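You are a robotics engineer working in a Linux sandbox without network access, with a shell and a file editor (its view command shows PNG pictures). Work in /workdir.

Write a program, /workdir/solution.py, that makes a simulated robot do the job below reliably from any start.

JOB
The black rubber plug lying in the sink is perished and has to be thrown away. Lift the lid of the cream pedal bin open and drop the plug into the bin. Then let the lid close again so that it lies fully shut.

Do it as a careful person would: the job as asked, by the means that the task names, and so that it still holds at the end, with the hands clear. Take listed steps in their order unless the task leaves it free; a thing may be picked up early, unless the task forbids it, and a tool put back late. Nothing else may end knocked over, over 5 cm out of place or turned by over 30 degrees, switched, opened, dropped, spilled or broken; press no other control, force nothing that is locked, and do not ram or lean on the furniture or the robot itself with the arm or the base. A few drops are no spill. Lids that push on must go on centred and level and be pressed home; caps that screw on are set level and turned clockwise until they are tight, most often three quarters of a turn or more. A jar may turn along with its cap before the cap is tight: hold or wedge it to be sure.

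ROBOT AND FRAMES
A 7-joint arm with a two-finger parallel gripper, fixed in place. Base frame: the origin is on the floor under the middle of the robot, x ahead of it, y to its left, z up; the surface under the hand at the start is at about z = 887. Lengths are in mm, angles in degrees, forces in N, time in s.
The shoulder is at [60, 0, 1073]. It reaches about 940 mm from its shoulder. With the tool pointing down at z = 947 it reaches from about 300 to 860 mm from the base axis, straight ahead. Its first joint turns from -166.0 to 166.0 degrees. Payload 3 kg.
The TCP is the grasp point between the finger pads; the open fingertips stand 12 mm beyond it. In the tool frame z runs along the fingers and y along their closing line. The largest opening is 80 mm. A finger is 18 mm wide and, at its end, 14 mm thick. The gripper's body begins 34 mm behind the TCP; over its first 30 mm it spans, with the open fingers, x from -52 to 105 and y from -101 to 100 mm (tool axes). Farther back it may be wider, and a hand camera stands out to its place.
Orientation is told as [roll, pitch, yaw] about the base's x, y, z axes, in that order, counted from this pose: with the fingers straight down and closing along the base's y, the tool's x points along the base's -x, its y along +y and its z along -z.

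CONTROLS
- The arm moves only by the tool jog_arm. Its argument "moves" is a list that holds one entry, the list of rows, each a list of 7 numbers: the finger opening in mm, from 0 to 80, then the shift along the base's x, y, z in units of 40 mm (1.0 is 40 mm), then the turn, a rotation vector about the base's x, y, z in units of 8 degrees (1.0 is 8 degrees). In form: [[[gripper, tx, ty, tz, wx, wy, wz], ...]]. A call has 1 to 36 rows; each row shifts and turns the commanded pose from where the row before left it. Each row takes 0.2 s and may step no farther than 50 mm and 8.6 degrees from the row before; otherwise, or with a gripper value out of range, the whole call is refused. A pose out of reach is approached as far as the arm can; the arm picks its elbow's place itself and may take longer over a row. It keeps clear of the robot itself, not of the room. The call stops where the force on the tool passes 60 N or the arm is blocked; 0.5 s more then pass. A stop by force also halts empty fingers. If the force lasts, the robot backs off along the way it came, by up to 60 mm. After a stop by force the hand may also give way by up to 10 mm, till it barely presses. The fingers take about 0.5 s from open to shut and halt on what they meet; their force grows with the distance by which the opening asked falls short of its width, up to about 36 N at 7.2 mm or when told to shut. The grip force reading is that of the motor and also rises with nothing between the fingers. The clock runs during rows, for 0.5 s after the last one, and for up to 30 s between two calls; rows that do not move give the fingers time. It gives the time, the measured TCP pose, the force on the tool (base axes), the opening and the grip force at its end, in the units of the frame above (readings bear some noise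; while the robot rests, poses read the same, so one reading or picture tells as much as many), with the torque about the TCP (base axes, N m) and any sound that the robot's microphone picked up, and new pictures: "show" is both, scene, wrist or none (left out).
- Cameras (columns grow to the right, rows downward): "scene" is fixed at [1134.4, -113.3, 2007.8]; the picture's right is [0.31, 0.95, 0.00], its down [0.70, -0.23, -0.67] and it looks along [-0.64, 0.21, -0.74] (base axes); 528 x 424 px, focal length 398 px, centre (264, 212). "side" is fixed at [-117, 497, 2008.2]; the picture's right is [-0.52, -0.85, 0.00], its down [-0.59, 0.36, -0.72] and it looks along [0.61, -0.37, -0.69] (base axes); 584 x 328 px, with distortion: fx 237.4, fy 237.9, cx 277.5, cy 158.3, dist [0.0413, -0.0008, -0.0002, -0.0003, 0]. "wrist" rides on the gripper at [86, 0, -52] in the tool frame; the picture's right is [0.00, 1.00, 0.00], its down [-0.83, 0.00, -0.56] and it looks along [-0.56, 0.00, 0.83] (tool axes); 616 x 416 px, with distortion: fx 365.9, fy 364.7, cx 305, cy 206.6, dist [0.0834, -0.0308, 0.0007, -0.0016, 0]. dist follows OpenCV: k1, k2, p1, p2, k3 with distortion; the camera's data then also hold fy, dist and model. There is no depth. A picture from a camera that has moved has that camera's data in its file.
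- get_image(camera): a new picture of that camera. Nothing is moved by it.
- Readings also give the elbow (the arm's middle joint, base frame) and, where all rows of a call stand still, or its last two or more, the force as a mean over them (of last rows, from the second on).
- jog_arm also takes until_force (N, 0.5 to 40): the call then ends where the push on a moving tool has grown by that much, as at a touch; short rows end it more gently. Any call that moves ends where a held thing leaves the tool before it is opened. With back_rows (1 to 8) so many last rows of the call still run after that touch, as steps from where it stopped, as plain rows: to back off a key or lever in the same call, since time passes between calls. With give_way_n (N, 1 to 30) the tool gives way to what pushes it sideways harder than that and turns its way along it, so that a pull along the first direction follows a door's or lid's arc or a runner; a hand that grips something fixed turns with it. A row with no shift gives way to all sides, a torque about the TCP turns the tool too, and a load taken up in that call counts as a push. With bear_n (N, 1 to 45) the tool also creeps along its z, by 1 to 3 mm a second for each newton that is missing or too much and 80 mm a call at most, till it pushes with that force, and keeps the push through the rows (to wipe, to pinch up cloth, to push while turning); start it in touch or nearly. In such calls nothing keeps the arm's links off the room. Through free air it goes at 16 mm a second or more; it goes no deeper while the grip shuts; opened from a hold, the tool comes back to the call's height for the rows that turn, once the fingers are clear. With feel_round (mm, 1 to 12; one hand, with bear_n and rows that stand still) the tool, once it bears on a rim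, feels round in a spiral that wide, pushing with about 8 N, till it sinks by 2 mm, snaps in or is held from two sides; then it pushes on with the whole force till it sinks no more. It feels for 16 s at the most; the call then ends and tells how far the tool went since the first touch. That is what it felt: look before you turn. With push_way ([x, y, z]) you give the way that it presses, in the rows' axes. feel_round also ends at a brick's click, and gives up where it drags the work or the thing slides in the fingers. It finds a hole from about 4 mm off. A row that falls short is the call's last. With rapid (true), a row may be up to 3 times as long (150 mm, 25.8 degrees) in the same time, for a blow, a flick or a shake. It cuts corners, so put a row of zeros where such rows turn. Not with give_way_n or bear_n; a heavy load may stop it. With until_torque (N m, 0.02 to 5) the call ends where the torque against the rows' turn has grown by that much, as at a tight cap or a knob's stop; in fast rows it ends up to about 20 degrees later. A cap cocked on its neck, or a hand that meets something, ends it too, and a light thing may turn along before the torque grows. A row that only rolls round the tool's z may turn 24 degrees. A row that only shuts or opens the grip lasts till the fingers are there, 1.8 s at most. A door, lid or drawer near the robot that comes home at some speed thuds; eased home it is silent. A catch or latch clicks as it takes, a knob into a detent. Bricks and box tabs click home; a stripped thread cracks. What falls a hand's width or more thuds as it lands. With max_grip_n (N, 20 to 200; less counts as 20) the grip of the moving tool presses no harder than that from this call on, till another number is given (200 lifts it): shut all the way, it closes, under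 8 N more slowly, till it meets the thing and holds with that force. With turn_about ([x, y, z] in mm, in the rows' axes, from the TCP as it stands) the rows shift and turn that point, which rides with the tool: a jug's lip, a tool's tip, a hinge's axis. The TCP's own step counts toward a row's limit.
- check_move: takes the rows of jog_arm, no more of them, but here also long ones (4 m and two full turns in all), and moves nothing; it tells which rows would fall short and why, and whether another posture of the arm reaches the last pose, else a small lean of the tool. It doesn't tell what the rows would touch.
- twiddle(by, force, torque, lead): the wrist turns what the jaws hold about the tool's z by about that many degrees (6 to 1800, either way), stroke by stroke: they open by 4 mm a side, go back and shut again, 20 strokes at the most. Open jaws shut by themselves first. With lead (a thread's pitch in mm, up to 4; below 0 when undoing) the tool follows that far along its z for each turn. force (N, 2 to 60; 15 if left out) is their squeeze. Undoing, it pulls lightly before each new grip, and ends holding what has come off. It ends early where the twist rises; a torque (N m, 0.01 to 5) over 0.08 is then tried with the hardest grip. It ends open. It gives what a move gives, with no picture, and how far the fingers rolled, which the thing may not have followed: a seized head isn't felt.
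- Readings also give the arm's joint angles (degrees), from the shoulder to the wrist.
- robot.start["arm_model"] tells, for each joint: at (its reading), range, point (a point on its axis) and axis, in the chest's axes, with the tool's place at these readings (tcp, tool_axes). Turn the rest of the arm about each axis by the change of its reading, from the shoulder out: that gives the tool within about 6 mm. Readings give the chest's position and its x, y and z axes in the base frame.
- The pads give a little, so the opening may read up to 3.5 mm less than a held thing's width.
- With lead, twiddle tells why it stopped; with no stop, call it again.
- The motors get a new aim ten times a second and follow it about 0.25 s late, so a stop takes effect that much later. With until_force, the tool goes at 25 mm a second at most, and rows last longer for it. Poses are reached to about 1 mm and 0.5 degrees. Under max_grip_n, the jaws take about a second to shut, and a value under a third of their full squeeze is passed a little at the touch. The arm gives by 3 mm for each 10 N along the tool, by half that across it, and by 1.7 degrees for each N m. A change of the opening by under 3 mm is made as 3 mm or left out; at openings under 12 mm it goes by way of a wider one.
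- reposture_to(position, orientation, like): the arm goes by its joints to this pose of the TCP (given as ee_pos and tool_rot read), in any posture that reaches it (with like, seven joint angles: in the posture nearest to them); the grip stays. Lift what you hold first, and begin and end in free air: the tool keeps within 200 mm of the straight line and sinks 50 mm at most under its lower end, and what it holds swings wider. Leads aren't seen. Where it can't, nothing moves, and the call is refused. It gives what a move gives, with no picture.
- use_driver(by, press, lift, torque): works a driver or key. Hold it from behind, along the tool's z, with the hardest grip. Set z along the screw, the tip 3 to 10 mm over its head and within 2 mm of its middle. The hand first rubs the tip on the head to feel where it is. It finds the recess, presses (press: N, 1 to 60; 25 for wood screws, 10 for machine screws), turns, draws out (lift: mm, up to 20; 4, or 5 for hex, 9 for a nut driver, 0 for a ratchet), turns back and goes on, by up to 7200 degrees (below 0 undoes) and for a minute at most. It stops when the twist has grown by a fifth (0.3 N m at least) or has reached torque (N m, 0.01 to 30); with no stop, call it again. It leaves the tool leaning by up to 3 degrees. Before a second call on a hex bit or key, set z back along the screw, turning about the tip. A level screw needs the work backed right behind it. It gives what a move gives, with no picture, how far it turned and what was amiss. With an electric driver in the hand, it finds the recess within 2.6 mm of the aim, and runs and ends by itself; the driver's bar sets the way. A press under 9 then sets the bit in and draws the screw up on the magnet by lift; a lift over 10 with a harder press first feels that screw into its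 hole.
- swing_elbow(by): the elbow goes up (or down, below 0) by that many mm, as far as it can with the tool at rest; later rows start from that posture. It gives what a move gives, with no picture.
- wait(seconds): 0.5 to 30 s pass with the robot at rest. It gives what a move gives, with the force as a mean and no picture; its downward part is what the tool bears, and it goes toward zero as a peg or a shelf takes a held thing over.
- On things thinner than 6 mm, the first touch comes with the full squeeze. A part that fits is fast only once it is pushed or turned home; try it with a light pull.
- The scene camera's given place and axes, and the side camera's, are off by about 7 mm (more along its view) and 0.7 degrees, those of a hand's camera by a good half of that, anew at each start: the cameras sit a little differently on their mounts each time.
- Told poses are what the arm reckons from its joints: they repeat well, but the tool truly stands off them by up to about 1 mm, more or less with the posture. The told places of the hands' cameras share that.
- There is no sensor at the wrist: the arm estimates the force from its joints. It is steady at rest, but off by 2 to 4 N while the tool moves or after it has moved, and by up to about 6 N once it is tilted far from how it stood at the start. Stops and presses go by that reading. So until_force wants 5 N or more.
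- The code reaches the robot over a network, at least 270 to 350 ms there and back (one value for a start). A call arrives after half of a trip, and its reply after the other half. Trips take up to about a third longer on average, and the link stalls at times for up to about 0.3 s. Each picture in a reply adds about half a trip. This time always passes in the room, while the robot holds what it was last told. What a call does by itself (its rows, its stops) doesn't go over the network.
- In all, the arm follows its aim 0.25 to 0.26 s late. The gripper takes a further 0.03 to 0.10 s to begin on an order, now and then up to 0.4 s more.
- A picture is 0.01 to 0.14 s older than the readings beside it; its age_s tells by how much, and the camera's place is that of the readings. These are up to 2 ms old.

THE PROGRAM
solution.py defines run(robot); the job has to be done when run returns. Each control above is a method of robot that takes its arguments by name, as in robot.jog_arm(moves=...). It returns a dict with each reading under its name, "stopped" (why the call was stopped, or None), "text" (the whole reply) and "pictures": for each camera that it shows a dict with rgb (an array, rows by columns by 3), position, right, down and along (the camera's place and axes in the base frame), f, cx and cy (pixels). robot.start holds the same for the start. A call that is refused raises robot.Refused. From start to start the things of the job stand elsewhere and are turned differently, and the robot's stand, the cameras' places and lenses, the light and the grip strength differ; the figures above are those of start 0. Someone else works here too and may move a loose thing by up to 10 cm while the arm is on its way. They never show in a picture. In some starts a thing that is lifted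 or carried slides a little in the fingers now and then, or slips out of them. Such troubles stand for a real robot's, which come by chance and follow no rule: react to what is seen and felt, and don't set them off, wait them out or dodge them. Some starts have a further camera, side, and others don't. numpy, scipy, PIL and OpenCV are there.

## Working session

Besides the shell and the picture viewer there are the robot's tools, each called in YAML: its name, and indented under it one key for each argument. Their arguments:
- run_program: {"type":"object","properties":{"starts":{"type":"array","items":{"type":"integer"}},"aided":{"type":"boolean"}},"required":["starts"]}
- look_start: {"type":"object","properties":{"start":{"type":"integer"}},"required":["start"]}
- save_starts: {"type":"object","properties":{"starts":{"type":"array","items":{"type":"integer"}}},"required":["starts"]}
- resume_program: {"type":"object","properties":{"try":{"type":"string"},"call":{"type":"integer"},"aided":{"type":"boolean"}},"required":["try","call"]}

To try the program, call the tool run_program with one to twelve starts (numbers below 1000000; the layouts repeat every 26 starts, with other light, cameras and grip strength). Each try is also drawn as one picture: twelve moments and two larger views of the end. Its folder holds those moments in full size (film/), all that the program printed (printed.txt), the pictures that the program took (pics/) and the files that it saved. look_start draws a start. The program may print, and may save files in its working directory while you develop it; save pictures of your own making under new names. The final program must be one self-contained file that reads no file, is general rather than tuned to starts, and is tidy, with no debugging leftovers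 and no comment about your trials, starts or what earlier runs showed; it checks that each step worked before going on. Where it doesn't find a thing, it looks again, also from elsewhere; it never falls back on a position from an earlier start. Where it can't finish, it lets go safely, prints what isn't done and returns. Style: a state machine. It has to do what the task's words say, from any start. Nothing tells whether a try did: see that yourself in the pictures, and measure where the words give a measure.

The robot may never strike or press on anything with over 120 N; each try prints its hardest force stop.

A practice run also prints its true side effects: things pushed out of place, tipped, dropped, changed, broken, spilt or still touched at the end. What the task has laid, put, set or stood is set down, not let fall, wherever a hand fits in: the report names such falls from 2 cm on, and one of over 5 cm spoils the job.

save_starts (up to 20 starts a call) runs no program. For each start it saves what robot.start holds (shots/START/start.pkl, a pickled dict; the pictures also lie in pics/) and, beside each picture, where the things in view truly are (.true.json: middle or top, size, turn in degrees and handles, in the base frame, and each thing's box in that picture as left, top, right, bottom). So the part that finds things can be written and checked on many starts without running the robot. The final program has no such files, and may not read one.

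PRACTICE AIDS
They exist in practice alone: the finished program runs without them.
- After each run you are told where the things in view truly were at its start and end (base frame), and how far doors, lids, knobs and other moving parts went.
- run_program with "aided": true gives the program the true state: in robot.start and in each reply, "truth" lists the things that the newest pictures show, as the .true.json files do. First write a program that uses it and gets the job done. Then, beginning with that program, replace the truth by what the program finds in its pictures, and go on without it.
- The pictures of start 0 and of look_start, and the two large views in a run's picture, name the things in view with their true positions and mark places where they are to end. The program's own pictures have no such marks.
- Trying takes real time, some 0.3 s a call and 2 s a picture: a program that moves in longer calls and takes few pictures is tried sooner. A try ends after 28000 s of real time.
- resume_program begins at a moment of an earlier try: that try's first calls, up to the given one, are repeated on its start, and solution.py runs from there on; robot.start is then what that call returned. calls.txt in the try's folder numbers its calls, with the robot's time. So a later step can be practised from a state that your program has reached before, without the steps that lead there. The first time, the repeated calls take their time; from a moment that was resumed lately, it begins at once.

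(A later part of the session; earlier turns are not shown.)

```bash
cd /workdir/dev && ls . parts ../ && wc -l parts/* && cat mk.sh tail.py summ.py && python summ.py 012
```

```text
.:
a.jpg
ba.py
base.py
c19.pkl
carry.py
diag.py
dims.py
eval.py
fit8.pkl
kin0.py
lay.pkl
m_scene0.jpg
m_scene1.jpg
m_scene2.jpg
m_wrist0.jpg
m_wrist1.jpg
m_wrist2.jpg
mk.sh
mounts.pkl
o0.txt
o1.txt
over.py
parts
parts_v1
pics.py
plan_test.py
plug_test.py
shape.py
summ.py
t.py
table.py
tail.py
util.py
vis_test.py

../:
dev
pics
runs
shots
solution.py
start0

parts:
p1.py
p2.py
p3.py
p4.py
  198 parts/p1.py
  407 parts/p2.py
  316 parts/p3.py
  283 parts/p4.py
 1204 total
#!/bin/sh
cd /workdir/dev
cat parts/p1.py parts/p2.py parts/p3.py parts/p4.py $1 > ../solution.py && python -c "import ast;ast.parse(open('../solution.py').read())"


# ---- development logging
import pickle, time
np.set_printoptions(precision=1, suppress=True, linewidth=200)
class Spy:
    def __init__(s, r):
        s.r = r; s.start = r.start; s.Refused = r.Refused; s.log = [('start', {}, dict(r.start), '')]; s.T = {}; s.where = ''; s.t = 0; s.out = open('notes.txt', 'w')
        s.see(r.start)
    def see(s, l):
        for t in l.get('truth') or []: s.T[t['name']] = t
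        s.t = l.get('time', s.t)
    def say(s, *a): print(len(s.log) - 1, 't%.0f' % s.t, *a, file=s.out, flush=True)
    def __getattr__(s, n):
        f = getattr(s.r, n)
        def g(**k):
            try: l = f(**k)
            except s.Refused as e:
                s.log.append((n, k, str(e), s.where)); s.say('REFUSED', n, str(e)[:200]); raise
            s.log.append((n, k, dict(l), s.where)); s.see(l)
            x = {a: b for a, b in l.items() if a not in ('time','ee_pos','tool_rot','ft_force','ft_torque','grip_width','grip_force','joint angles','stopped','text','pictures','truth','elbow','chest position','chest axes','mean force','taken') and not a.startswith('joints allow')}
            if x or l.get('stopped'): s.say('EXTRA', n, x, l.get('stopped'))
            if n == 'reposture_to' and abs(np.array(l['joint angles']) - k['like']).max() > 6: s.say('POSTURE', np.array(k['like']), l['joint angles'])
            return l
        return g
def run(robot):
    spy = Spy(robot); job = Job(spy)
    def wrap(o, n, after=None):
        f = getattr(o, n)
        def g(*a, **k):
            if not after: spy.where = n; spy.say('==', n)
            try: r = f(*a, **k)
            except Snag as e:
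                if not after: spy.say('SNAG', e)
                raise
            if after: after(r, a)
            return r
        setattr(o, n, g)
    for st in State:
        if hasattr(job, st.name.lower()): wrap(job, st.name.lower())
    def bin_(r, a):
        T = spy.T.get('pedal bin'); L = spy.T.get('pedal bin lid'); t = [144, 0, 354]
        v = np.r_[r[2][:3, 3], bearing(r[2][:3, 0])]
        if T and L: v = into(upright(*T['centre'][:2], T['foot_top_z'][0], T['yaw'] - 90) @ lid_swing(L['now']), out_of(r[2] @ lid_swing(r[3]), t)) - t
        spy.say('  bin', v, 'lid %.1f' % r[3], L and L['now'], 'share %.2f' % r[0])
    def up_(r, a):
        T = spy.T.get('sink plug')
        if a[3] is plug_outline: spy.say('  plug', r[0][:3, 3] - ([*T['centre'][:2], T['foot_top_z'][0] + 3] if T else 0), 'up %.2f share %.2f' % (r[0][2, 2], r[1]))
        else: spy.say('  confirm', r[0][:3, 3] - a[2][:3, 3], 'share %.2f' % r[1])
    sp = search_plug
    def sp2(*a):
        r = sp(*a); spy.say('  score %.2f' % r[0]); return r
    globals()['search_plug'] = sp2
    wrap(Sight, 'fit_bin', bin_); wrap(Sight, 'follow_up', up_)
    wrap(job.arm, 'grip', lambda r, a: spy.say('  grip %.0f' % a[0], job.arm.width))
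    wrap(Planner, 'lid_stroke', lambda r, a: spy.say('  stroke', np.round(r.choice), np.round(r.joints)))
    # HOOK
    try: job.run()
    finally:
        spy.say('end; mount', job.sight and job.sight.mount, 'cpu %.0f' % time.process_time())
        pickle.dump(dict(log=spy.log, mount=job.sight and job.sight.mount, sink=job.room and job.room.sink), open('log.pkl', 'wb'))
import sys,re,glob,numpy as np
for d in sorted(sum((glob.glob(f'/workdir/runs/{a}*') for a in sys.argv[1:]),[]),key=lambda d:(d.split('_')[0],int(d.split('start')[1]))):
    N=open(d+'/notes.txt').read().splitlines();sh=lambda l:float(l.split('share')[1])
    B={}
    for l in N:
        if '  bin ' in l: B.setdefault(l.split()[0],[]).append(l)
    best=[max(v,key=sh) for v in B.values()];other=[sh(l) for v in B.values() for l in v if l not in best]
    vec=lambda l:np.array(re.search(r'\[(.*?)\]',l).group(1).split(),float)
    err=np.abs([vec(l) for l in best[1:]]).max(0) if len(best)>1 and len(vec(best[1]))==3 else ''
    f=lambda k:' '.join('%d'%(100*sh(l)) for l in N if k in l)
    print(d.split('/')[-1],'bin',' '.join('%d'%(100*sh(l)) for l in best),'/%d'%(100*max(other+[0])),err,'lid',best and best[-1].split('lid')[1].split()[0],'| conf',f('  confirm'),'| plug',' '.join(l.split()[-1] for l in N if 'score' in l),':',f('  plug '),'| w',*[l.split()[-1] for l in N if 'grip 0' in l],'|',*[l.split(' ',2)[2][:60] for l in N if 'SNAG' in l or 'REFUSED' in l],'thuds',sum('thud' in l for l in N),N[-1].split()[1],N[-1].split()[-1])
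012_start4 bin 79 86 77 78 86 /44 [2.  2.6 2.6] lid -0.1 | conf 88 79 84 | plug 0.99 : 94 84 59 54 | w 17.9 | REFUSED reposture_to it found no way there; nothing moved thuds 1 t164 26
012_start6 bin 70 85 81 83 80 /37 [1.5 0.8 2.3] lid -0.0 | conf 82 100 72 | plug 1.00 0.83 : 94 92 0 76 69 64 44 | w 18.6 | REFUSED reposture_to it found no way there; nothing moved SNAG the plug isn't where it was seen REFUSED reposture_to it found no way there; nothing moved thuds 1 t178 23
012_start7 bin 86 77 74 76 81 /35 [1.2 2.3 2.5] lid -0.1 | conf 86 54 57 | plug 1.00 : 96 93 87 85 | w 17.4 | thuds 1 t173 21
012_start8 bin 86 88 82 78 82 /32 [0.6 1.  1.2] lid -0.0 | conf 87 100 54 | plug 1.00 : 94 84 93 80 | w 17.8 | REFUSED reposture_to it found no way there; nothing moved REFUSED reposture_to it found no way there; nothing moved thuds 1 t184 26
012_start10 bin 93 87 68 54 89 /41 [1.  1.4 0.8] lid -0.1 | conf 81 56 90 | plug 1.00 : 98 93 86 81 | w 19.0 | REFUSED reposture_to it found no way there; nothing moved thuds 1 t169 21
012_start11 bin 89 87 75 79 88 /45 [0.3 1.3 0.9] lid -0.2 | conf 92 86 79 | plug 1.00 : 100 89 81 64 | w 18.9 | REFUSED reposture_to it found no way there; nothing moved thuds 1 t186 21
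012_start15 bin 76 83 69 81 84 /32 [1.5 1.9 2.1] lid 0.0 | conf 73 100 78 | plug 1.00 : 94 93 89 88 | w 18.4 | REFUSED reposture_to it found no way there; nothing moved thuds 1 t167 20
012_start17 bin 83 77 64 72 80 /31 [0.8 0.5 2.2] lid 0.0 | conf 86 100 60 | plug 1.00 1.00 : 91 94 9 98 89 92 81 | w 18.4 | REFUSED reposture_to it found no way there; nothing moved SNAG the plug isn't where it was seen REFUSED reposture_to it found no way there; nothing moved thuds 1 t180 22
```

```bash
cd /workdir/dev && cat parts/p1.py parts/p2.py
```

```text
"""Throw the rubber plug from the sink into the pedal bin.

The wrist camera finds the sink, the bin and the plug by their outlines. The lid is led open
and shut with its tab held loosely between the fingers; near upright it stands by itself.
Every move is first tried on a model of the arm and the furniture.
Lengths are in mm and angles in degrees; poses are 4 x 4 matrices in the base frame.
"""
import collections
import copy
import enum

import cv2
import numpy as np
from scipy.optimize import least_squares
from scipy.sparse.csgraph import dijkstra
from scipy.spatial import ConvexHull
from scipy.spatial.transform import Rotation

# Sink frame: origin in the middle of the bowl next to the draining board, at worktop height,
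# x toward the wall, y toward the second bowl.
WORKTOP_Z = 887.0  # nominal height, where the search begins
BOWL_HALF = np.array([223.5, 199.0])
BOWL_CORNER = 64.0
BOWL_FILLET = 40.0
BOWL_DEPTH = 240.0
BOWL_PITCH = 430.0
WORKTOP_LOW = np.array([-307.0, -672.0])
WORKTOP_HIGH = np.array([318.0, 720.0])
FIXED_BOXES = np.array([
    [[368, -2000, -1000], [900, 2000, 2000]],  # wall
    [[345, -2000, -1000], [900, -700, 2000]],  # door frame
    [[318, -672, -1000], [400, 720, 70]],  # upstand
    [[300, 95, 80], [400, 295, 720]],  # pipes and mixer body
    [[130, 40, 695], [400, 360, 1500]],  # water heater
    [[318, -610, 515], [400, -515, 630]],  # extractor switch
    [[60, 480, 630], [400, 2000, 1200]],  # shelves
    [[-280, 720, -1000], [400, 2000, 480]],  # cabinet
], float)
TAP_RODS = [((311, 194, 60), (311, 194, 190), 35), ((311, 194, 65), (120, 125, 62), 28),
            ((311, 194, 190), (265, 270, 220), 18)]
PLUG_PLACES = [(0, 0, -BOWL_DEPTH), (0, 0, -BOWL_DEPTH),  # where to look for the plug, in this order
               *[(x, y, 0) for x in (-150, 150) for y in (-130, -470)], (0, BOWL_PITCH, -BOWL_DEPTH)]

# Bin frame: origin in the middle of its foot, x toward the tab. Boxes are (low, high) corners;
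# profiles are (radius, height) pairs.
BIN_RADIUS = 124.5
BODY_RADIUS = 122.2
BIN_HEIGHT = 346.0
FOOT_TOP = 25.8  # the floor inside is at this height too
COLLAR_RADIUS = 123.6
COLLAR_FOOT = 337.9
LID_FOOT = 349.0
LID_PROFILE = np.array([(1, 391), (58, 386), (106, 373.5), (BIN_RADIUS, 358), (BIN_RADIUS + 0.2, LID_FOOT)])
HINGE = np.array([-125.0, 0.0, 349.0])
TAB = np.array([[116.0, -35.5, 351.7], [144.4, 35.5, 356.3]])
HINGE_BLOCK = np.array([[-125.0, -35.0, 313.0], [-117.5, 35.0, 359.0]])
PEDAL = np.array([[123.5, -47.5, 36.0], [175.0, 47.5, 41.5]])
LID_OPEN = 85.0  # the lid is left standing at this angle
LID_SHUT = 0.8  # it counts as shut below this one

# Plug frame: origin in the middle of its disc's edge, z toward the knob.
PLUG_RADIUS = 33.0
DISC_PROFILE = [(PLUG_RADIUS + 0.3, -2), (PLUG_RADIUS - 0.3, 2), (12, 6)]
KNOB_PROFILE = [(9.5, 18), (9.5, 24), (7, 26)]
KNOB_GRIP = 20.0
PLUG_HEIGHT = 3.0  # of the origin, when the knob is up
PLUG_LEAN = 46.0  # slope of the disc when the plug rests on its knob and its edge

X, Y, Z = np.eye(3)
DOWN = np.diag([-1.0, 1.0, -1.0])  # the tool's axes at zero roll, pitch and yaw


class Snag(Exception):
    """A step didn't work out."""


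# ---------------------------------------------------------------------------- geometry

def turn(axis, degrees):
    """Rotation matrices about an axis, for one angle or an array of them."""
    vectors = np.radians(np.asarray(degrees, float))[..., None] * axis
    return Rotation.from_rotvec(vectors.reshape(-1, 3)).as_matrix().reshape(vectors.shape + (3,))


def pose(position=(0, 0, 0), axes=np.eye(3)):
    position = np.asarray(position, float)
    result = np.zeros(np.broadcast_shapes(position.shape[:-1], axes.shape[:-2]) + (4, 4))
    result[..., :3, :3], result[..., :3, 3], result[..., 3, 3] = axes, position, 1
    return result


def upright(x, y, z, yaw):
    return pose([x, y, z], turn(Z, yaw))


def out_of(frame, points):
    """Points given in a frame, as seen from outside it."""
    return np.asarray(points, float) @ frame[:3, :3].T + frame[:3, 3]


def carried(frames, points):
    """The same n points out of each of many frames: shape (..., n, 3)."""
    return points @ np.swapaxes(frames[..., :3, :3], -1, -2) + frames[..., None, :3, 3]


def into(frame, points):
    return (np.asarray(points, float) - frame[:3, 3]) @ frame[:3, :3]


def length(vectors):
    return np.sqrt(np.einsum('...i,...i', vectors, vectors))


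def unit(vectors):
    return vectors / np.maximum(length(vectors), 1e-9)[..., None]


def heading(degrees):
    angle = np.radians(np.asarray(degrees, float))
    return np.stack([np.cos(angle), np.sin(angle), np.zeros_like(angle)], -1)


def bearing(vector):
    return np.degrees(np.arctan2(vector[..., 1], vector[..., 0]))


def grid(*ranges):
    return np.stack(np.meshgrid(*ranges, indexing='ij'), -1).astype(float)


def lid_swing(angle):
    """What opening the lid by this angle does to a point of it, in the bin frame."""
    return pose(HINGE, turn(Y, -np.asarray(angle, float))) @ pose(-HINGE)


def beyond(excess):
    """Signed distance from a shape, from how far a point lies past it along each axis."""
    return length(np.maximum(excess, 0)) + np.minimum(excess.max(-1), 0)


def box_distance(points, low, high):
    return beyond(np.maximum(low - points, points - high))


def drum_distance(points, radius, foot, top):
    height = points[..., 2]
    return beyond(np.stack([length(points[..., :2]) - radius,
                            np.maximum(foot - height, height - top)], -1))


def rod_distance(points, start, end, radius):
    offset, along = points - start, np.subtract(end, start)
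    share = np.clip(offset @ along / (along @ along), 0, 1)
    return length(offset - share[..., None] * along) - radius


def bowl_distance(points):
    """Level distance from the nearer bowl's rim (sink frame), below zero inside it."""
    across = np.minimum(abs(points[..., 1]), abs(points[..., 1] - BOWL_PITCH))
    return beyond(np.stack([abs(points[..., 0]), across], -1) - BOWL_HALF + BOWL_CORNER) - BOWL_CORNER


# ---------------------------------------------------------------------------- the robot's build

SHOULDER = np.array([60.0, 0.0, 1073.0])
JOINT_SIGN = np.array([1, 1, 1, -1, 1, -1, 1])
JOINT_ZERO = np.array([0, 0, 0, 0, 0, 180, 45])
JOINT_RANGE = np.array([[-164, -99, -164, 27, -164, -33, -209], [164, 99, 164, 174, 164, 179, 119]])
LINKS = [pose(X * offset, turn(X, twist)) @ pose(Z * rise) for offset, twist, rise in
         [(0, 0, 0), (0, -90, 0), (0, 90, 316), (82.5, 90, 0), (-82.5, -90, 384), (0, 90, 0), (88, 90, 0)]]
LINKS.append(pose(Z * 207, turn(Z, 135)))
CAMERA = pose([86, 0, -51.3], turn(Y, -34.3) @ turn(Z, 90))  # in the tool frame
PAD_THICK = 9.5
PAD_TIP = 9.0
FULL_OPENING = 80.0
COLUMN = ((60, 0, 0), (60, 0, 1073), 125)
MAST = [((-157, 175, 700), (-150, 175, 1550), 30), ((-126, 130, 1550), (-126, 226, 1550), 85)]

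# Balls (x, y, z, radius) that wrap the links, by link; the last set wraps the hand and camera.
BALLS = {
    1: np.array([(0, -120, 0, 60), (0, -170, 0, 60)]),
    2: np.array([(0, 0, -100, 60), (20, 20, -55, 58), (80, 60, 0, 58), (80, 20, 0, 58)]),
    3: np.array([(0, 0, 20, 58), (0, 0, 60, 58), (-60, 50, 20, 60), (-82, 95, 0, 60)]),
    4: np.array([(0, 0, -230, 60), (0, 45, -180, 52), (0, 80, -130, 36), (0, 90, -75, 36),
                 (0, 78, 0, 56), (0, 40, 0, 56)]),
    5: np.array([(0, 0, 5, 54), (88, 38, 0, 52), (88, -12, 0, 52)]),
    6: np.array([(0, 0, 75, 50), (45, 45, 82, 34)]),
    7: np.array([(0, y, z, radius) for y in (-78, -40, 0, 40, 78) for z, radius in ((-54, 27), (-82, 31))]
                + [(88, 0, -62, 27), (55, 0, -82, 24), (-37, 0, -62, 28)]),
}
BALL_RADII = np.concatenate([balls[:, 3] for balls in BALLS.values()])
BALL_LINKS = np.concatenate([np.full(len(balls), link) for link, balls in BALLS.items()])
SELF_PAIRS = np.nonzero((BALL_LINKS[:, None] >= 5) & (BALL_LINKS <= 2) | (BALL_LINKS[:, None] == 7) & (BALL_LINKS == 4))
LOAD_BALLS = np.array([(0, 0, 18, 42), (0, 22, -12, 30), (0, -22, -12, 30)], float)  # fingers with the plug
SEED_RANGE = np.array([[-60, -50, -70, 50, -110, 0, -180], [60, 60, 70, 140, 110, 140, 90]])



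# ---------------------------------------------------------------------------- pictures

class Picture:
    """A wrist picture. A mount is the camera's error of place and tilt, in its own axes."""

    def __init__(self, data, opening, loaded=False):
        self.opening, self.loaded, self.fingers_masked = opening, loaded, True
        self.frame = pose(data['position'], np.array([data['right'], data['down'], data['along']]).T)
        self.focal = np.array([data['f'], data.get('fy', data['f'])])
        self.centre = np.array([data['cx'], data['cy']])
        self.dist = np.array(data.get('dist', np.zeros(5)), float)
        rgb = np.asarray(data['rgb'], np.float32)
        self.size = np.array(rgb.shape[1::-1])
        self.grey = cv2.GaussianBlur(rgb[..., :2].mean(2), (0, 0), 0.7) + 12

    def with_fingers(self):
        twin = copy.copy(self)
        twin.fingers_masked = False
        return twin

    def camera(self, mount):
        return self.frame @ pose(mount[:3], turn(mount[3:], 1))

    def through_lens(self, local):
        depth = np.maximum(local[..., 2], 1)
        x, y = local[..., 0] / depth, local[..., 1] / depth
        k1, k2, p1, p2, k3 = self.dist
        r2 = np.minimum(x * x + y * y, 2)
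        scale = 1 + r2 * (k1 + r2 * (k2 + r2 * k3)) + 2 * np.clip(p1 * y + p2 * x, -0.1, 0.1)
        return np.stack([x * scale + p2 * r2, y * scale + p1 * r2], -1) * self.focal + self.centre

    def project(self, points, mount):
        return self.through_lens(into(self.camera(mount), points))

    def shows(self, pixels):
        """Which pixels lie in the picture, clear of the fingers and of what they hold."""
        inside = ((pixels > 3) & (pixels < self.size - 4)).all(-1)
        x, y = np.moveaxis((pixels - self.centre) / self.focal, -1, 0)
        half = self.opening / 2
        fingers = (y > 0.24) & (abs(x) > (half - 11) / 98) & (abs(x) < (half + 20) / 88 + 1.6 * (y - 0.24))
        return inside & ~(fingers & self.fingers_masked) & ~(self.loaded & (y > 0.05) & (abs(x) < 0.36))

    def sample(self, pixels):
        flat = np.clip(pixels, -9, 9999).astype(np.float32).reshape(-1, 2)
        rows = np.resize(flat, (len(flat) // 1024 + 1, 1024, 2))
        values = cv2.remap(self.grey, rows, None, cv2.INTER_LINEAR, borderMode=cv2.BORDER_REPLICATE)
        return values.ravel()[:len(flat)].reshape(pixels.shape[:-1])

    def contrast(self, dark, bright, scale=0.5):
        """From -1 to 1: how much darker the first pixels are than the second; 0 if unseen."""
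        ratio = np.log(self.sample(bright) / self.sample(dark))
        return np.tanh(ratio / scale) * (self.shows(dark) & self.shows(bright))

    def find_edges(self, pixels, normals, signed, reach):
        """The best step in brightness near each pixel along its normal, and if it is a clear one."""
        offsets = np.arange(-reach - 1.5, reach + 1.6, 0.5)
        profile = self.sample(pixels[:, None] + offsets[:, None] * normals[:, None])
        slope = profile[:, 4:] - profile[:, :-4]
        weight = np.where(slope > 0, 1, 0.5 * ~signed[:, None])
        slope = abs(slope)
        offsets, strength = offsets[2:-2], slope / profile[:, 2:-2]
        peak = (slope[:, 1:-1] >= slope[:, :-2]) & (slope[:, 1:-1] > slope[:, 2:])
        merit = peak * (weight * np.tanh(strength / 0.6) * np.exp(-0.7 * (offsets / reach) ** 2))[:, 1:-1]
        rows, best = np.arange(len(pixels)), merit.argmax(1) + 1
        before, at, after = (slope[rows, best + k] for k in (-1, 0, 1))
        shift = offsets[best] + 0.25 * (after - before) / np.maximum(2 * at - before - after, 1e-6)
        clear = (merit.max(1) > 0.03) & (at > 5)
        return pixels + np.where(clear, shift, 0)[:, None] * normals, clear


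# An outline has one row for each point: its place, the edge's direction, a direction toward
# the brighter side, and 1 if that side is known to be brighter.

def outline(points, along, brighter, signed=True):
    return np.concatenate([*np.broadcast_arrays(points, along, brighter),
                           np.full((len(points), 1), float(signed))], 1)


def line(start, end, count, brighter, signed=True):
    return outline(np.linspace(start, end, count), unit(np.subtract(end, start)), brighter, signed)


def moved(frame, edges):
    axes = frame[:3, :3].T
    return np.hstack([out_of(frame, edges[:, :3]), edges[:, 3:6] @ axes, edges[:, 6:9] @ axes, edges[:, 9:]])


class Solid:
    """A convex part of a thing, black or bright. Its silhouette has a point every so many degrees of view."""

    def __init__(self, corners, black, on_lid=False, spacing=0.6):
        hull = ConvexHull(corners)
        self.corners, self.faces = corners[hull.vertices], np.unique(hull.equations.round(4), axis=0)
        self.black, self.on_lid, self.spacing = black, on_lid, np.radians(spacing)

    def silhouette(self, eye):
        normal = self.faces[(self.faces @ np.append(eye, 1)).argmax(), :3]
        rays = self.corners - eye
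        flat = np.delete(rays / np.maximum(-rays @ normal, 1)[:, None], abs(normal).argmax(), 1)
        order = cv2.convexHull(np.ascontiguousarray(flat, np.float32), returnPoints=False).ravel()
        ring = self.corners[np.append(order, order[0])]
        swept = np.append(0, length(np.diff(unit(ring - eye), axis=0)).cumsum())
        places = np.interp(np.arange(self.spacing / 2, swept[-1], self.spacing), swept, np.arange(len(ring)))
        sides = np.diff(ring, axis=0)[places.astype(int)]
        points = ring[places.astype(int)] + sides * (places % 1)[:, None]
        across = unit(np.cross(sides, points - eye))
        outward = across * np.sign((across * (points - self.corners.mean(0))).sum(1, keepdims=True))
        return outline(points, unit(sides), outward if self.black else -outward, self.black)

    def hides(self, points, eye):
        heights = points @ self.faces[:, :3].T + self.faces[:, 3] + 0.3
        climbs = (eye - points) @ self.faces[:, :3].T
        crossings = -heights / np.where(climbs == 0, 1e-9, climbs)
        return np.where(climbs < 0, crossings, 0).max(1, initial=0) < np.where(climbs < 0, 1, crossings).min(1, initial=1)


def lathed(*profile):
    return np.vstack([heading(np.arange(0, 360, 7.5)) * radius + Z * height for radius, height in profile])


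def rounded(box, radius):
    """The corners of a box whose upright edges are rounded."""
    out = heading(np.arange(15, 360, 30))
    ring = np.where(out > 0, box[1] - radius, box[0] + radius) + out * radius / np.cos(np.radians(15))
    return np.vstack([ring * [1, 1, 0] + Z * height for height in box[:, 2]])


DRUM_PARTS = [Solid(lathed((BODY_RADIUS, FOOT_TOP), (BODY_RADIUS, COLLAR_FOOT + 1)), False, spacing=1.5),
              Solid(lathed((COLLAR_RADIUS, COLLAR_FOOT), (COLLAR_RADIUS, BIN_HEIGHT)), True, spacing=1.0)]
DOME_PART = Solid(lathed(*LID_PROFILE), False, on_lid=True, spacing=1.0)
TAB_PART = Solid(rounded(TAB, 4), True, on_lid=True, spacing=0.3)
FITTINGS = [Solid(rounded(HINGE_BLOCK, 2), True), Solid(rounded(PEDAL, 6), True)]
BIN_PARTS = [*DRUM_PARTS, *FITTINGS, DOME_PART, TAB_PART]
DISC_PART = Solid(lathed(*DISC_PROFILE), True)
KNOB_PART = Solid(lathed(*KNOB_PROFILE), False, spacing=1.0)


def bin_outline(parts, eye, angle):
    """What the eye sees of these parts' silhouettes with the lid at this angle (bin frame)."""
    frames = {False: np.eye(4), True: lid_swing(angle)}
    edges = np.vstack([moved(frames[part.on_lid], part.silhouette(into(frames[part.on_lid], eye))) for part in parts])
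    for part in BIN_PARTS:
        edges = edges[~part.hides(into(frames[part.on_lid], edges[:, :3]), into(frames[part.on_lid], eye))]
    return edges


def plug_outline(eye):
    disc, knob = DISC_PART.silhouette(eye), KNOB_PART.silhouette(eye)
    return np.vstack([disc[~KNOB_PART.hides(disc[:, :3], eye)], knob[~DISC_PART.hides(knob[:, :3], eye)]])


def rim_outline():
    """The rims of the two bowls (sink frame)."""
    edges, inner = [], np.append(BOWL_HALF - BOWL_CORNER, 0)
    for quarter in range(0, 360, 90):
        first, second = (np.sign(heading(quarter + k)) * inner for k in (-45, 45))
        out, bend = heading(quarter), heading(quarter + np.array([22.5, 45, 67.5]))
        edges.append(line(first + out * BOWL_CORNER, second + out * BOWL_CORNER, 11, out))
        edges.append(outline(second + bend * BOWL_CORNER, np.cross(Z, bend), bend))
    edges = np.vstack(edges)
    return np.vstack([edges, moved(pose(Y * BOWL_PITCH), edges)])


def pad_outline(opening):
    """The edges of the black finger pads, in the frame of the wrist camera as it should sit."""
    edges, inner = [], opening / 2
    for side in (-1, 1):
        back = side * (inner + PAD_THICK)
        edges += [line([8.8, back, -6], [8.8, back, 6], 12, side * Y),
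                  line([8.8, side * (inner + 2), PAD_TIP], [8.8, side * (inner + 7), PAD_TIP], 6, Z, False),
                  line([8.8, back + side, PAD_TIP], [8.8, back + 3 * side, PAD_TIP], 4, Z, False)]
    return moved(np.linalg.inv(CAMERA), np.vstack(edges))


def drawn(picture, edges, mount):
    """Pixels of an outline (base frame), with normals toward the brighter side."""
    points = edges[..., :3]
    pixels, ahead, bright = picture.project([points, points + edges[..., 3:6], points + edges[..., 6:9]], mount)
    normals = unit((ahead - pixels)[..., ::-1] * [1, -1])
    return pixels, normals * np.where((normals * (bright - pixels)).sum(-1, keepdims=True) < 0, -1, 1)


def evidence(picture, edges, mount, leeway, shifts=np.zeros(3)):
    """How well an outline (base frame) fits the picture within the leeway, for each of the shifts given to it."""
    points = edges[:, :3] + shifts[..., None, :]
    gaps = np.maximum(leeway * picture.focal[0] / length(edges[:, :3] - picture.frame[:3, 3]), 2.5)
    normals = drawn(picture, edges, mount)[1] * gaps[:, None]
    pixels = picture.project(points, mount)
    contrast = picture.contrast(pixels - normals, pixels + normals)
    contrast = np.where(edges[:, 9] > 0, contrast, np.maximum(contrast, np.minimum(-contrast, 0.7 + contrast)))
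    return ((contrast - 0.15) * picture.shows(pixels)).sum(-1)


class Match:
    """Points of an outline, paired with the edges that a picture shows near them."""

    def __init__(self, picture, edges, frame, mount, reach):
        pixels, normals = drawn(picture, moved(frame, edges), mount)
        seen = picture.shows(pixels)
        found, clear = picture.find_edges(pixels, normals, edges[:, 9] > 0, reach)
        keep = seen & clear
        self.picture, self.expected = picture, seen.sum()
        self.points, self.pixels, self.normals = edges[keep, :3], found[keep], normals[keep]

    def errors(self, frame, mount):
        return ((self.picture.project(out_of(frame, self.points), mount) - self.pixels) * self.normals).sum(1)


def fit(things, start, spread, mount_of, reaches):
    """Adjust parameters until outlines lie on the pictures' edges.

    A thing is (picture, frame_of(parameters), outline_of(eye)); spread tells how far each
    parameter is expected from its start. Gives the parameters and, for each thing, the number
    of its points that lie on an edge and the number that should be in view.
    """
    start, spread = np.asarray(start, float), np.asarray(spread, float)
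    change = np.zeros(len(start))

    def match(values, reach):
        mount = mount_of(values)
        return [Match(picture, outline_of(into(frame_of(values), picture.camera(mount)[:3, 3])),
                      frame_of(values), mount, reach) for picture, frame_of, outline_of in things]

    def errors(matches, values):
        return [m.errors(thing[1](values), mount_of(values)) for m, thing in zip(matches, things)]

    def misfit(trial, matches, scale):
        error = np.concatenate(errors(matches, start + trial * spread)) / scale
        return np.append(np.sign(error) * np.sqrt(np.log1p(error ** 2)) * min(scale, 1), trial)

    for reach in reaches:
        matches = match(start + change * spread, reach)
        change = least_squares(misfit, change, args=(matches, reach / 4), max_nfev=12, ftol=1e-4).x
    values = start + change * spread
    matches = match(values, 3)
    return values, np.array([[(abs(e) < 1.5).sum(), m.expected] for m, e in zip(matches, errors(matches, values))])


def share_seen(counts):
    seen, expected = counts.sum(0)
    return seen / max(expected, 20)


# ---------------------------------------------------------------------------- searches

def search_mount(pictures):
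    """The camera's error of place, from where it shows the finger pads."""
    shifts = grid(np.arange(-9, 9.1, 0.5), np.arange(-9, 9.1, 0.5), np.arange(-17, 17.1, 1)).reshape(-1, 3)
    score = sum(evidence(p.with_fingers(), moved(p.frame, pad_outline(p.opening)), np.zeros(6), 0,
                         -shifts @ p.frame[:3, :3].T) for p in pictures)
    return np.append(shifts[score.argmax()], np.zeros(3))


def search_sink(pictures, mount):
    """Rough x, y, z and yaw of the sink, by laying the bowls' rims on a plan view."""
    cell, rim = 8.0, rim_outline()
    ground = grid(np.arange(-900, 1700, cell), np.arange(-1700, 1700, cell), [WORKTOP_Z])[:, :, 0]
    slopes, views = np.zeros(ground.shape[:2] + (2,), np.float32), np.zeros(ground.shape[:2], np.float32)
    for picture in pictures:
        pixels = picture.project(ground, mount)
        seen = cv2.erode(picture.shows(pixels).astype(np.uint8), np.ones((5, 5)))
        plan = cv2.GaussianBlur(np.log(picture.sample(pixels)), (0, 0), 1.2)
        slope = np.stack(np.gradient(plan), -1)
        slopes += slope * (seen / (length(slope) + 0.05))[..., None]
        views += seen
    slopes /= np.maximum(views, 1)[..., None]
    border = int(length(rim[:, :3]).max() / cell) + 2
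    places = ground[border:-border, border:-border]
    rows, columns = places.shape[:2]
    best = (-np.inf, None)
    for yaw in np.arange(-120, 120, 2.0):
        score = np.zeros((rows, columns), np.float32)
        for edge in moved(upright(0, 0, 0, yaw), rim).astype(np.float32):
            i, j = np.rint(edge[:2] / cell).astype(int) + border
            window = slopes[i:i + rows, j:j + columns]
            score += window[..., 0] * edge[6] + window[..., 1] * edge[7]
        score[places @ heading(yaw) < -WORKTOP_LOW[0]] = -np.inf  # the robot stands in front
        if score.max() > best[0]:
            best = (score.max(), np.append(places.reshape(-1, 3)[score.argmax()], yaw))
    return best[1]


def support(pictures, mount, frame, parts, angle, shifts=np.zeros(3)):
    """How well these parts of a bin that stands at the frame fit the pictures."""
    return sum(evidence(p, moved(frame, bin_outline(parts, into(frame, p.camera(mount)[:3, 3]), angle)), mount, 2.5, shifts)
               for p in pictures)


def search_bin(pictures, mount, sink, angle):
    """Rough frame of a bin that stands on the draining board with its lid at about this angle."""
    tiles = out_of(sink, grid(np.arange(-240, 241, 40), np.arange(-620, -219, 40), [0]).reshape(-1, 3))
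    shifts = grid(np.arange(-18, 19, 4), np.arange(-18, 19, 4), [0]).reshape(-1, 3) @ sink[:3, :3].T
    parts = DRUM_PARTS + [DOME_PART] * (angle < 10)
    scores = np.array([support(pictures, mount, pose(tile), parts, 0, shifts) for tile in tiles])
    place = (tiles[:, None] + shifts).reshape(-1, 3)[scores.argmax()]
    place = fit([(p, pose, lambda eye: bin_outline(parts, eye, 0)) for p in pictures], place, [5, 5, 0.5],
                lambda _: mount, (6,))[0]
    parts = [part for part in BIN_PARTS if part not in parts]
    return max((upright(*place, yaw) for yaw in range(0, 360, 2)),
               key=lambda frame: support(pictures, mount, frame, parts, angle))


def search_lid(pictures, mount, frame, angles):
    """The one of these angles that fits the lid best."""
    return max(angles, key=lambda angle: support(pictures, mount, frame, BIN_PARTS, angle))


def plug_score(picture, mount, centres, axes):
    """From -1 to 1: how much like the plug a disc at each centre looks, dark inside all round."""
    out = heading(np.arange(0, 360, 15)) @ axes.T
    inner, outer = (picture.project(centres[:, None] + out * (PLUG_RADIUS + gap), mount) for gap in (-3, 3))
    contrast = picture.contrast(inner, outer, 0.2)
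    return contrast.mean(1) - 0.5 * contrast.std(1)


def search_plug(picture, mount, spots, overturned):
    """The best pose of the plug's disc over these spots of a level surface, and its score."""
    lies = [(PLUG_HEIGHT, np.eye(3))]
    if overturned:
        height = PLUG_RADIUS * np.sin(np.radians(PLUG_LEAN)) + 1
        lies += [(height, turn(Z, yaw) @ turn(Y, 180 + PLUG_LEAN)) for yaw in range(0, 360, 15)]
    best = (-1, None)
    for height, axes in lies if len(spots) else []:
        scores = plug_score(picture, mount, spots + Z * height, axes)
        if scores.max() > best[0]:
            best = (scores.max(), pose(spots[scores.argmax()] + Z * height, axes))
    return best


class Sight:
    """Finds things in wrist pictures, once an overview has shown it the sink and how the camera sits."""

    SPREAD = [3, 3, 4, 0.3, 0.3, 0.3, 20, 20, 15, 3]  # of the mount and of the sink's x, y, z and yaw

    def __init__(self, overview):
        rim = rim_outline()
        self.landmarks = [(p, lambda values: upright(*values[6:10]), lambda _: rim) for p in overview]
        self.landmarks += self.pads(overview)
        mount = search_mount(overview)
        self.values, counts = fit(self.landmarks, [*mount, *search_sink(overview, mount)], self.SPREAD,
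                                  lambda values: values[:6], (12, 6, 3))
        if share_seen(counts[:len(overview)]) < 0.35:
            raise Snag('no sink is seen')

    @property
    def mount(self):
        return self.values[:6]

    @property
    def sink(self):
        return upright(*self.values[6:])

    @staticmethod
    def pads(pictures):
        return [(p.with_fingers(), lambda _, p=p: p.frame, lambda _, p=p: pad_outline(p.opening))
                for p in pictures if not p.loaded]

    def fit_bin(self, pictures, frame, lid):
        """The share of the bin's outline that is seen near this frame and lid angle, and the best values."""
        def bin_frame(values):
            return upright(values[10], values[11], values[8] + values[12], values[13])

        def lid_frame(values):
            return bin_frame(values) @ lid_swing(values[14] - lid)

        things = ([(p, bin_frame, lambda eye: bin_outline(DRUM_PARTS + FITTINGS, eye, lid)) for p in pictures]
                  + [(p, lid_frame, lambda eye: bin_outline([DOME_PART, TAB_PART], eye, lid)) for p in pictures])
        values, counts = fit(things + self.landmarks + self.pads(pictures),
                             [*self.values, *frame[:2, 3], 0, bearing(frame[:3, 0]), lid],
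                             self.SPREAD + [6, 6, 0.5, 3, 3], lambda values: values[:6], (8, 4, 3))
        share = min(share_seen(part) for part in np.split(counts[:len(things)], 2))
        return share, values[:10], bin_frame(values), values[14]

    def find_bin(self, pictures, last_frame, last_lid):
        """The bin's frame and its lid's angle; the place where it was last seen is tried first."""
        def frames():
            if last_frame is not None:
                yield last_frame
            for lid in sorted((0, LID_OPEN), key=lambda angle: abs(angle - last_lid)):
                yield search_bin(pictures, self.mount, self.sink, lid)

        for frame in frames():
            fits = [self.fit_bin(pictures, frame, search_lid(pictures, self.mount, frame, angles))
                    for angles in (range(0, 40), range(40, 96))]
            share, values, frame, lid = max(fits, key=lambda found: found[0])
            if share > 0.5:
                self.values = values
                return frame, lid
        raise Snag('no bin is seen standing by the sink')

    def follow_up(self, picture, frame, outline_of):
        """A thing's frame, shifted a little to fit a close picture, and the share of its outline that is seen."""
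        def shifted(shift):
            return pose(shift) @ frame

        shift, counts = fit([(picture, shifted, outline_of)], np.zeros(3), [2, 2, 1], lambda _: self.mount, (12, 6, 3))
        return shifted(shift), share_seen(counts)

    def find_plug(self, picture, spots):
        """The plug's frame if it lies at one of these spots, else None."""
        for overturned, least in ((False, 0.75), (True, 0.5)):
            score, plug = search_plug(picture, self.mount, spots, overturned)
            if score > least:
                return self.follow_up(picture, plug, plug_outline)[0]
        return None
```

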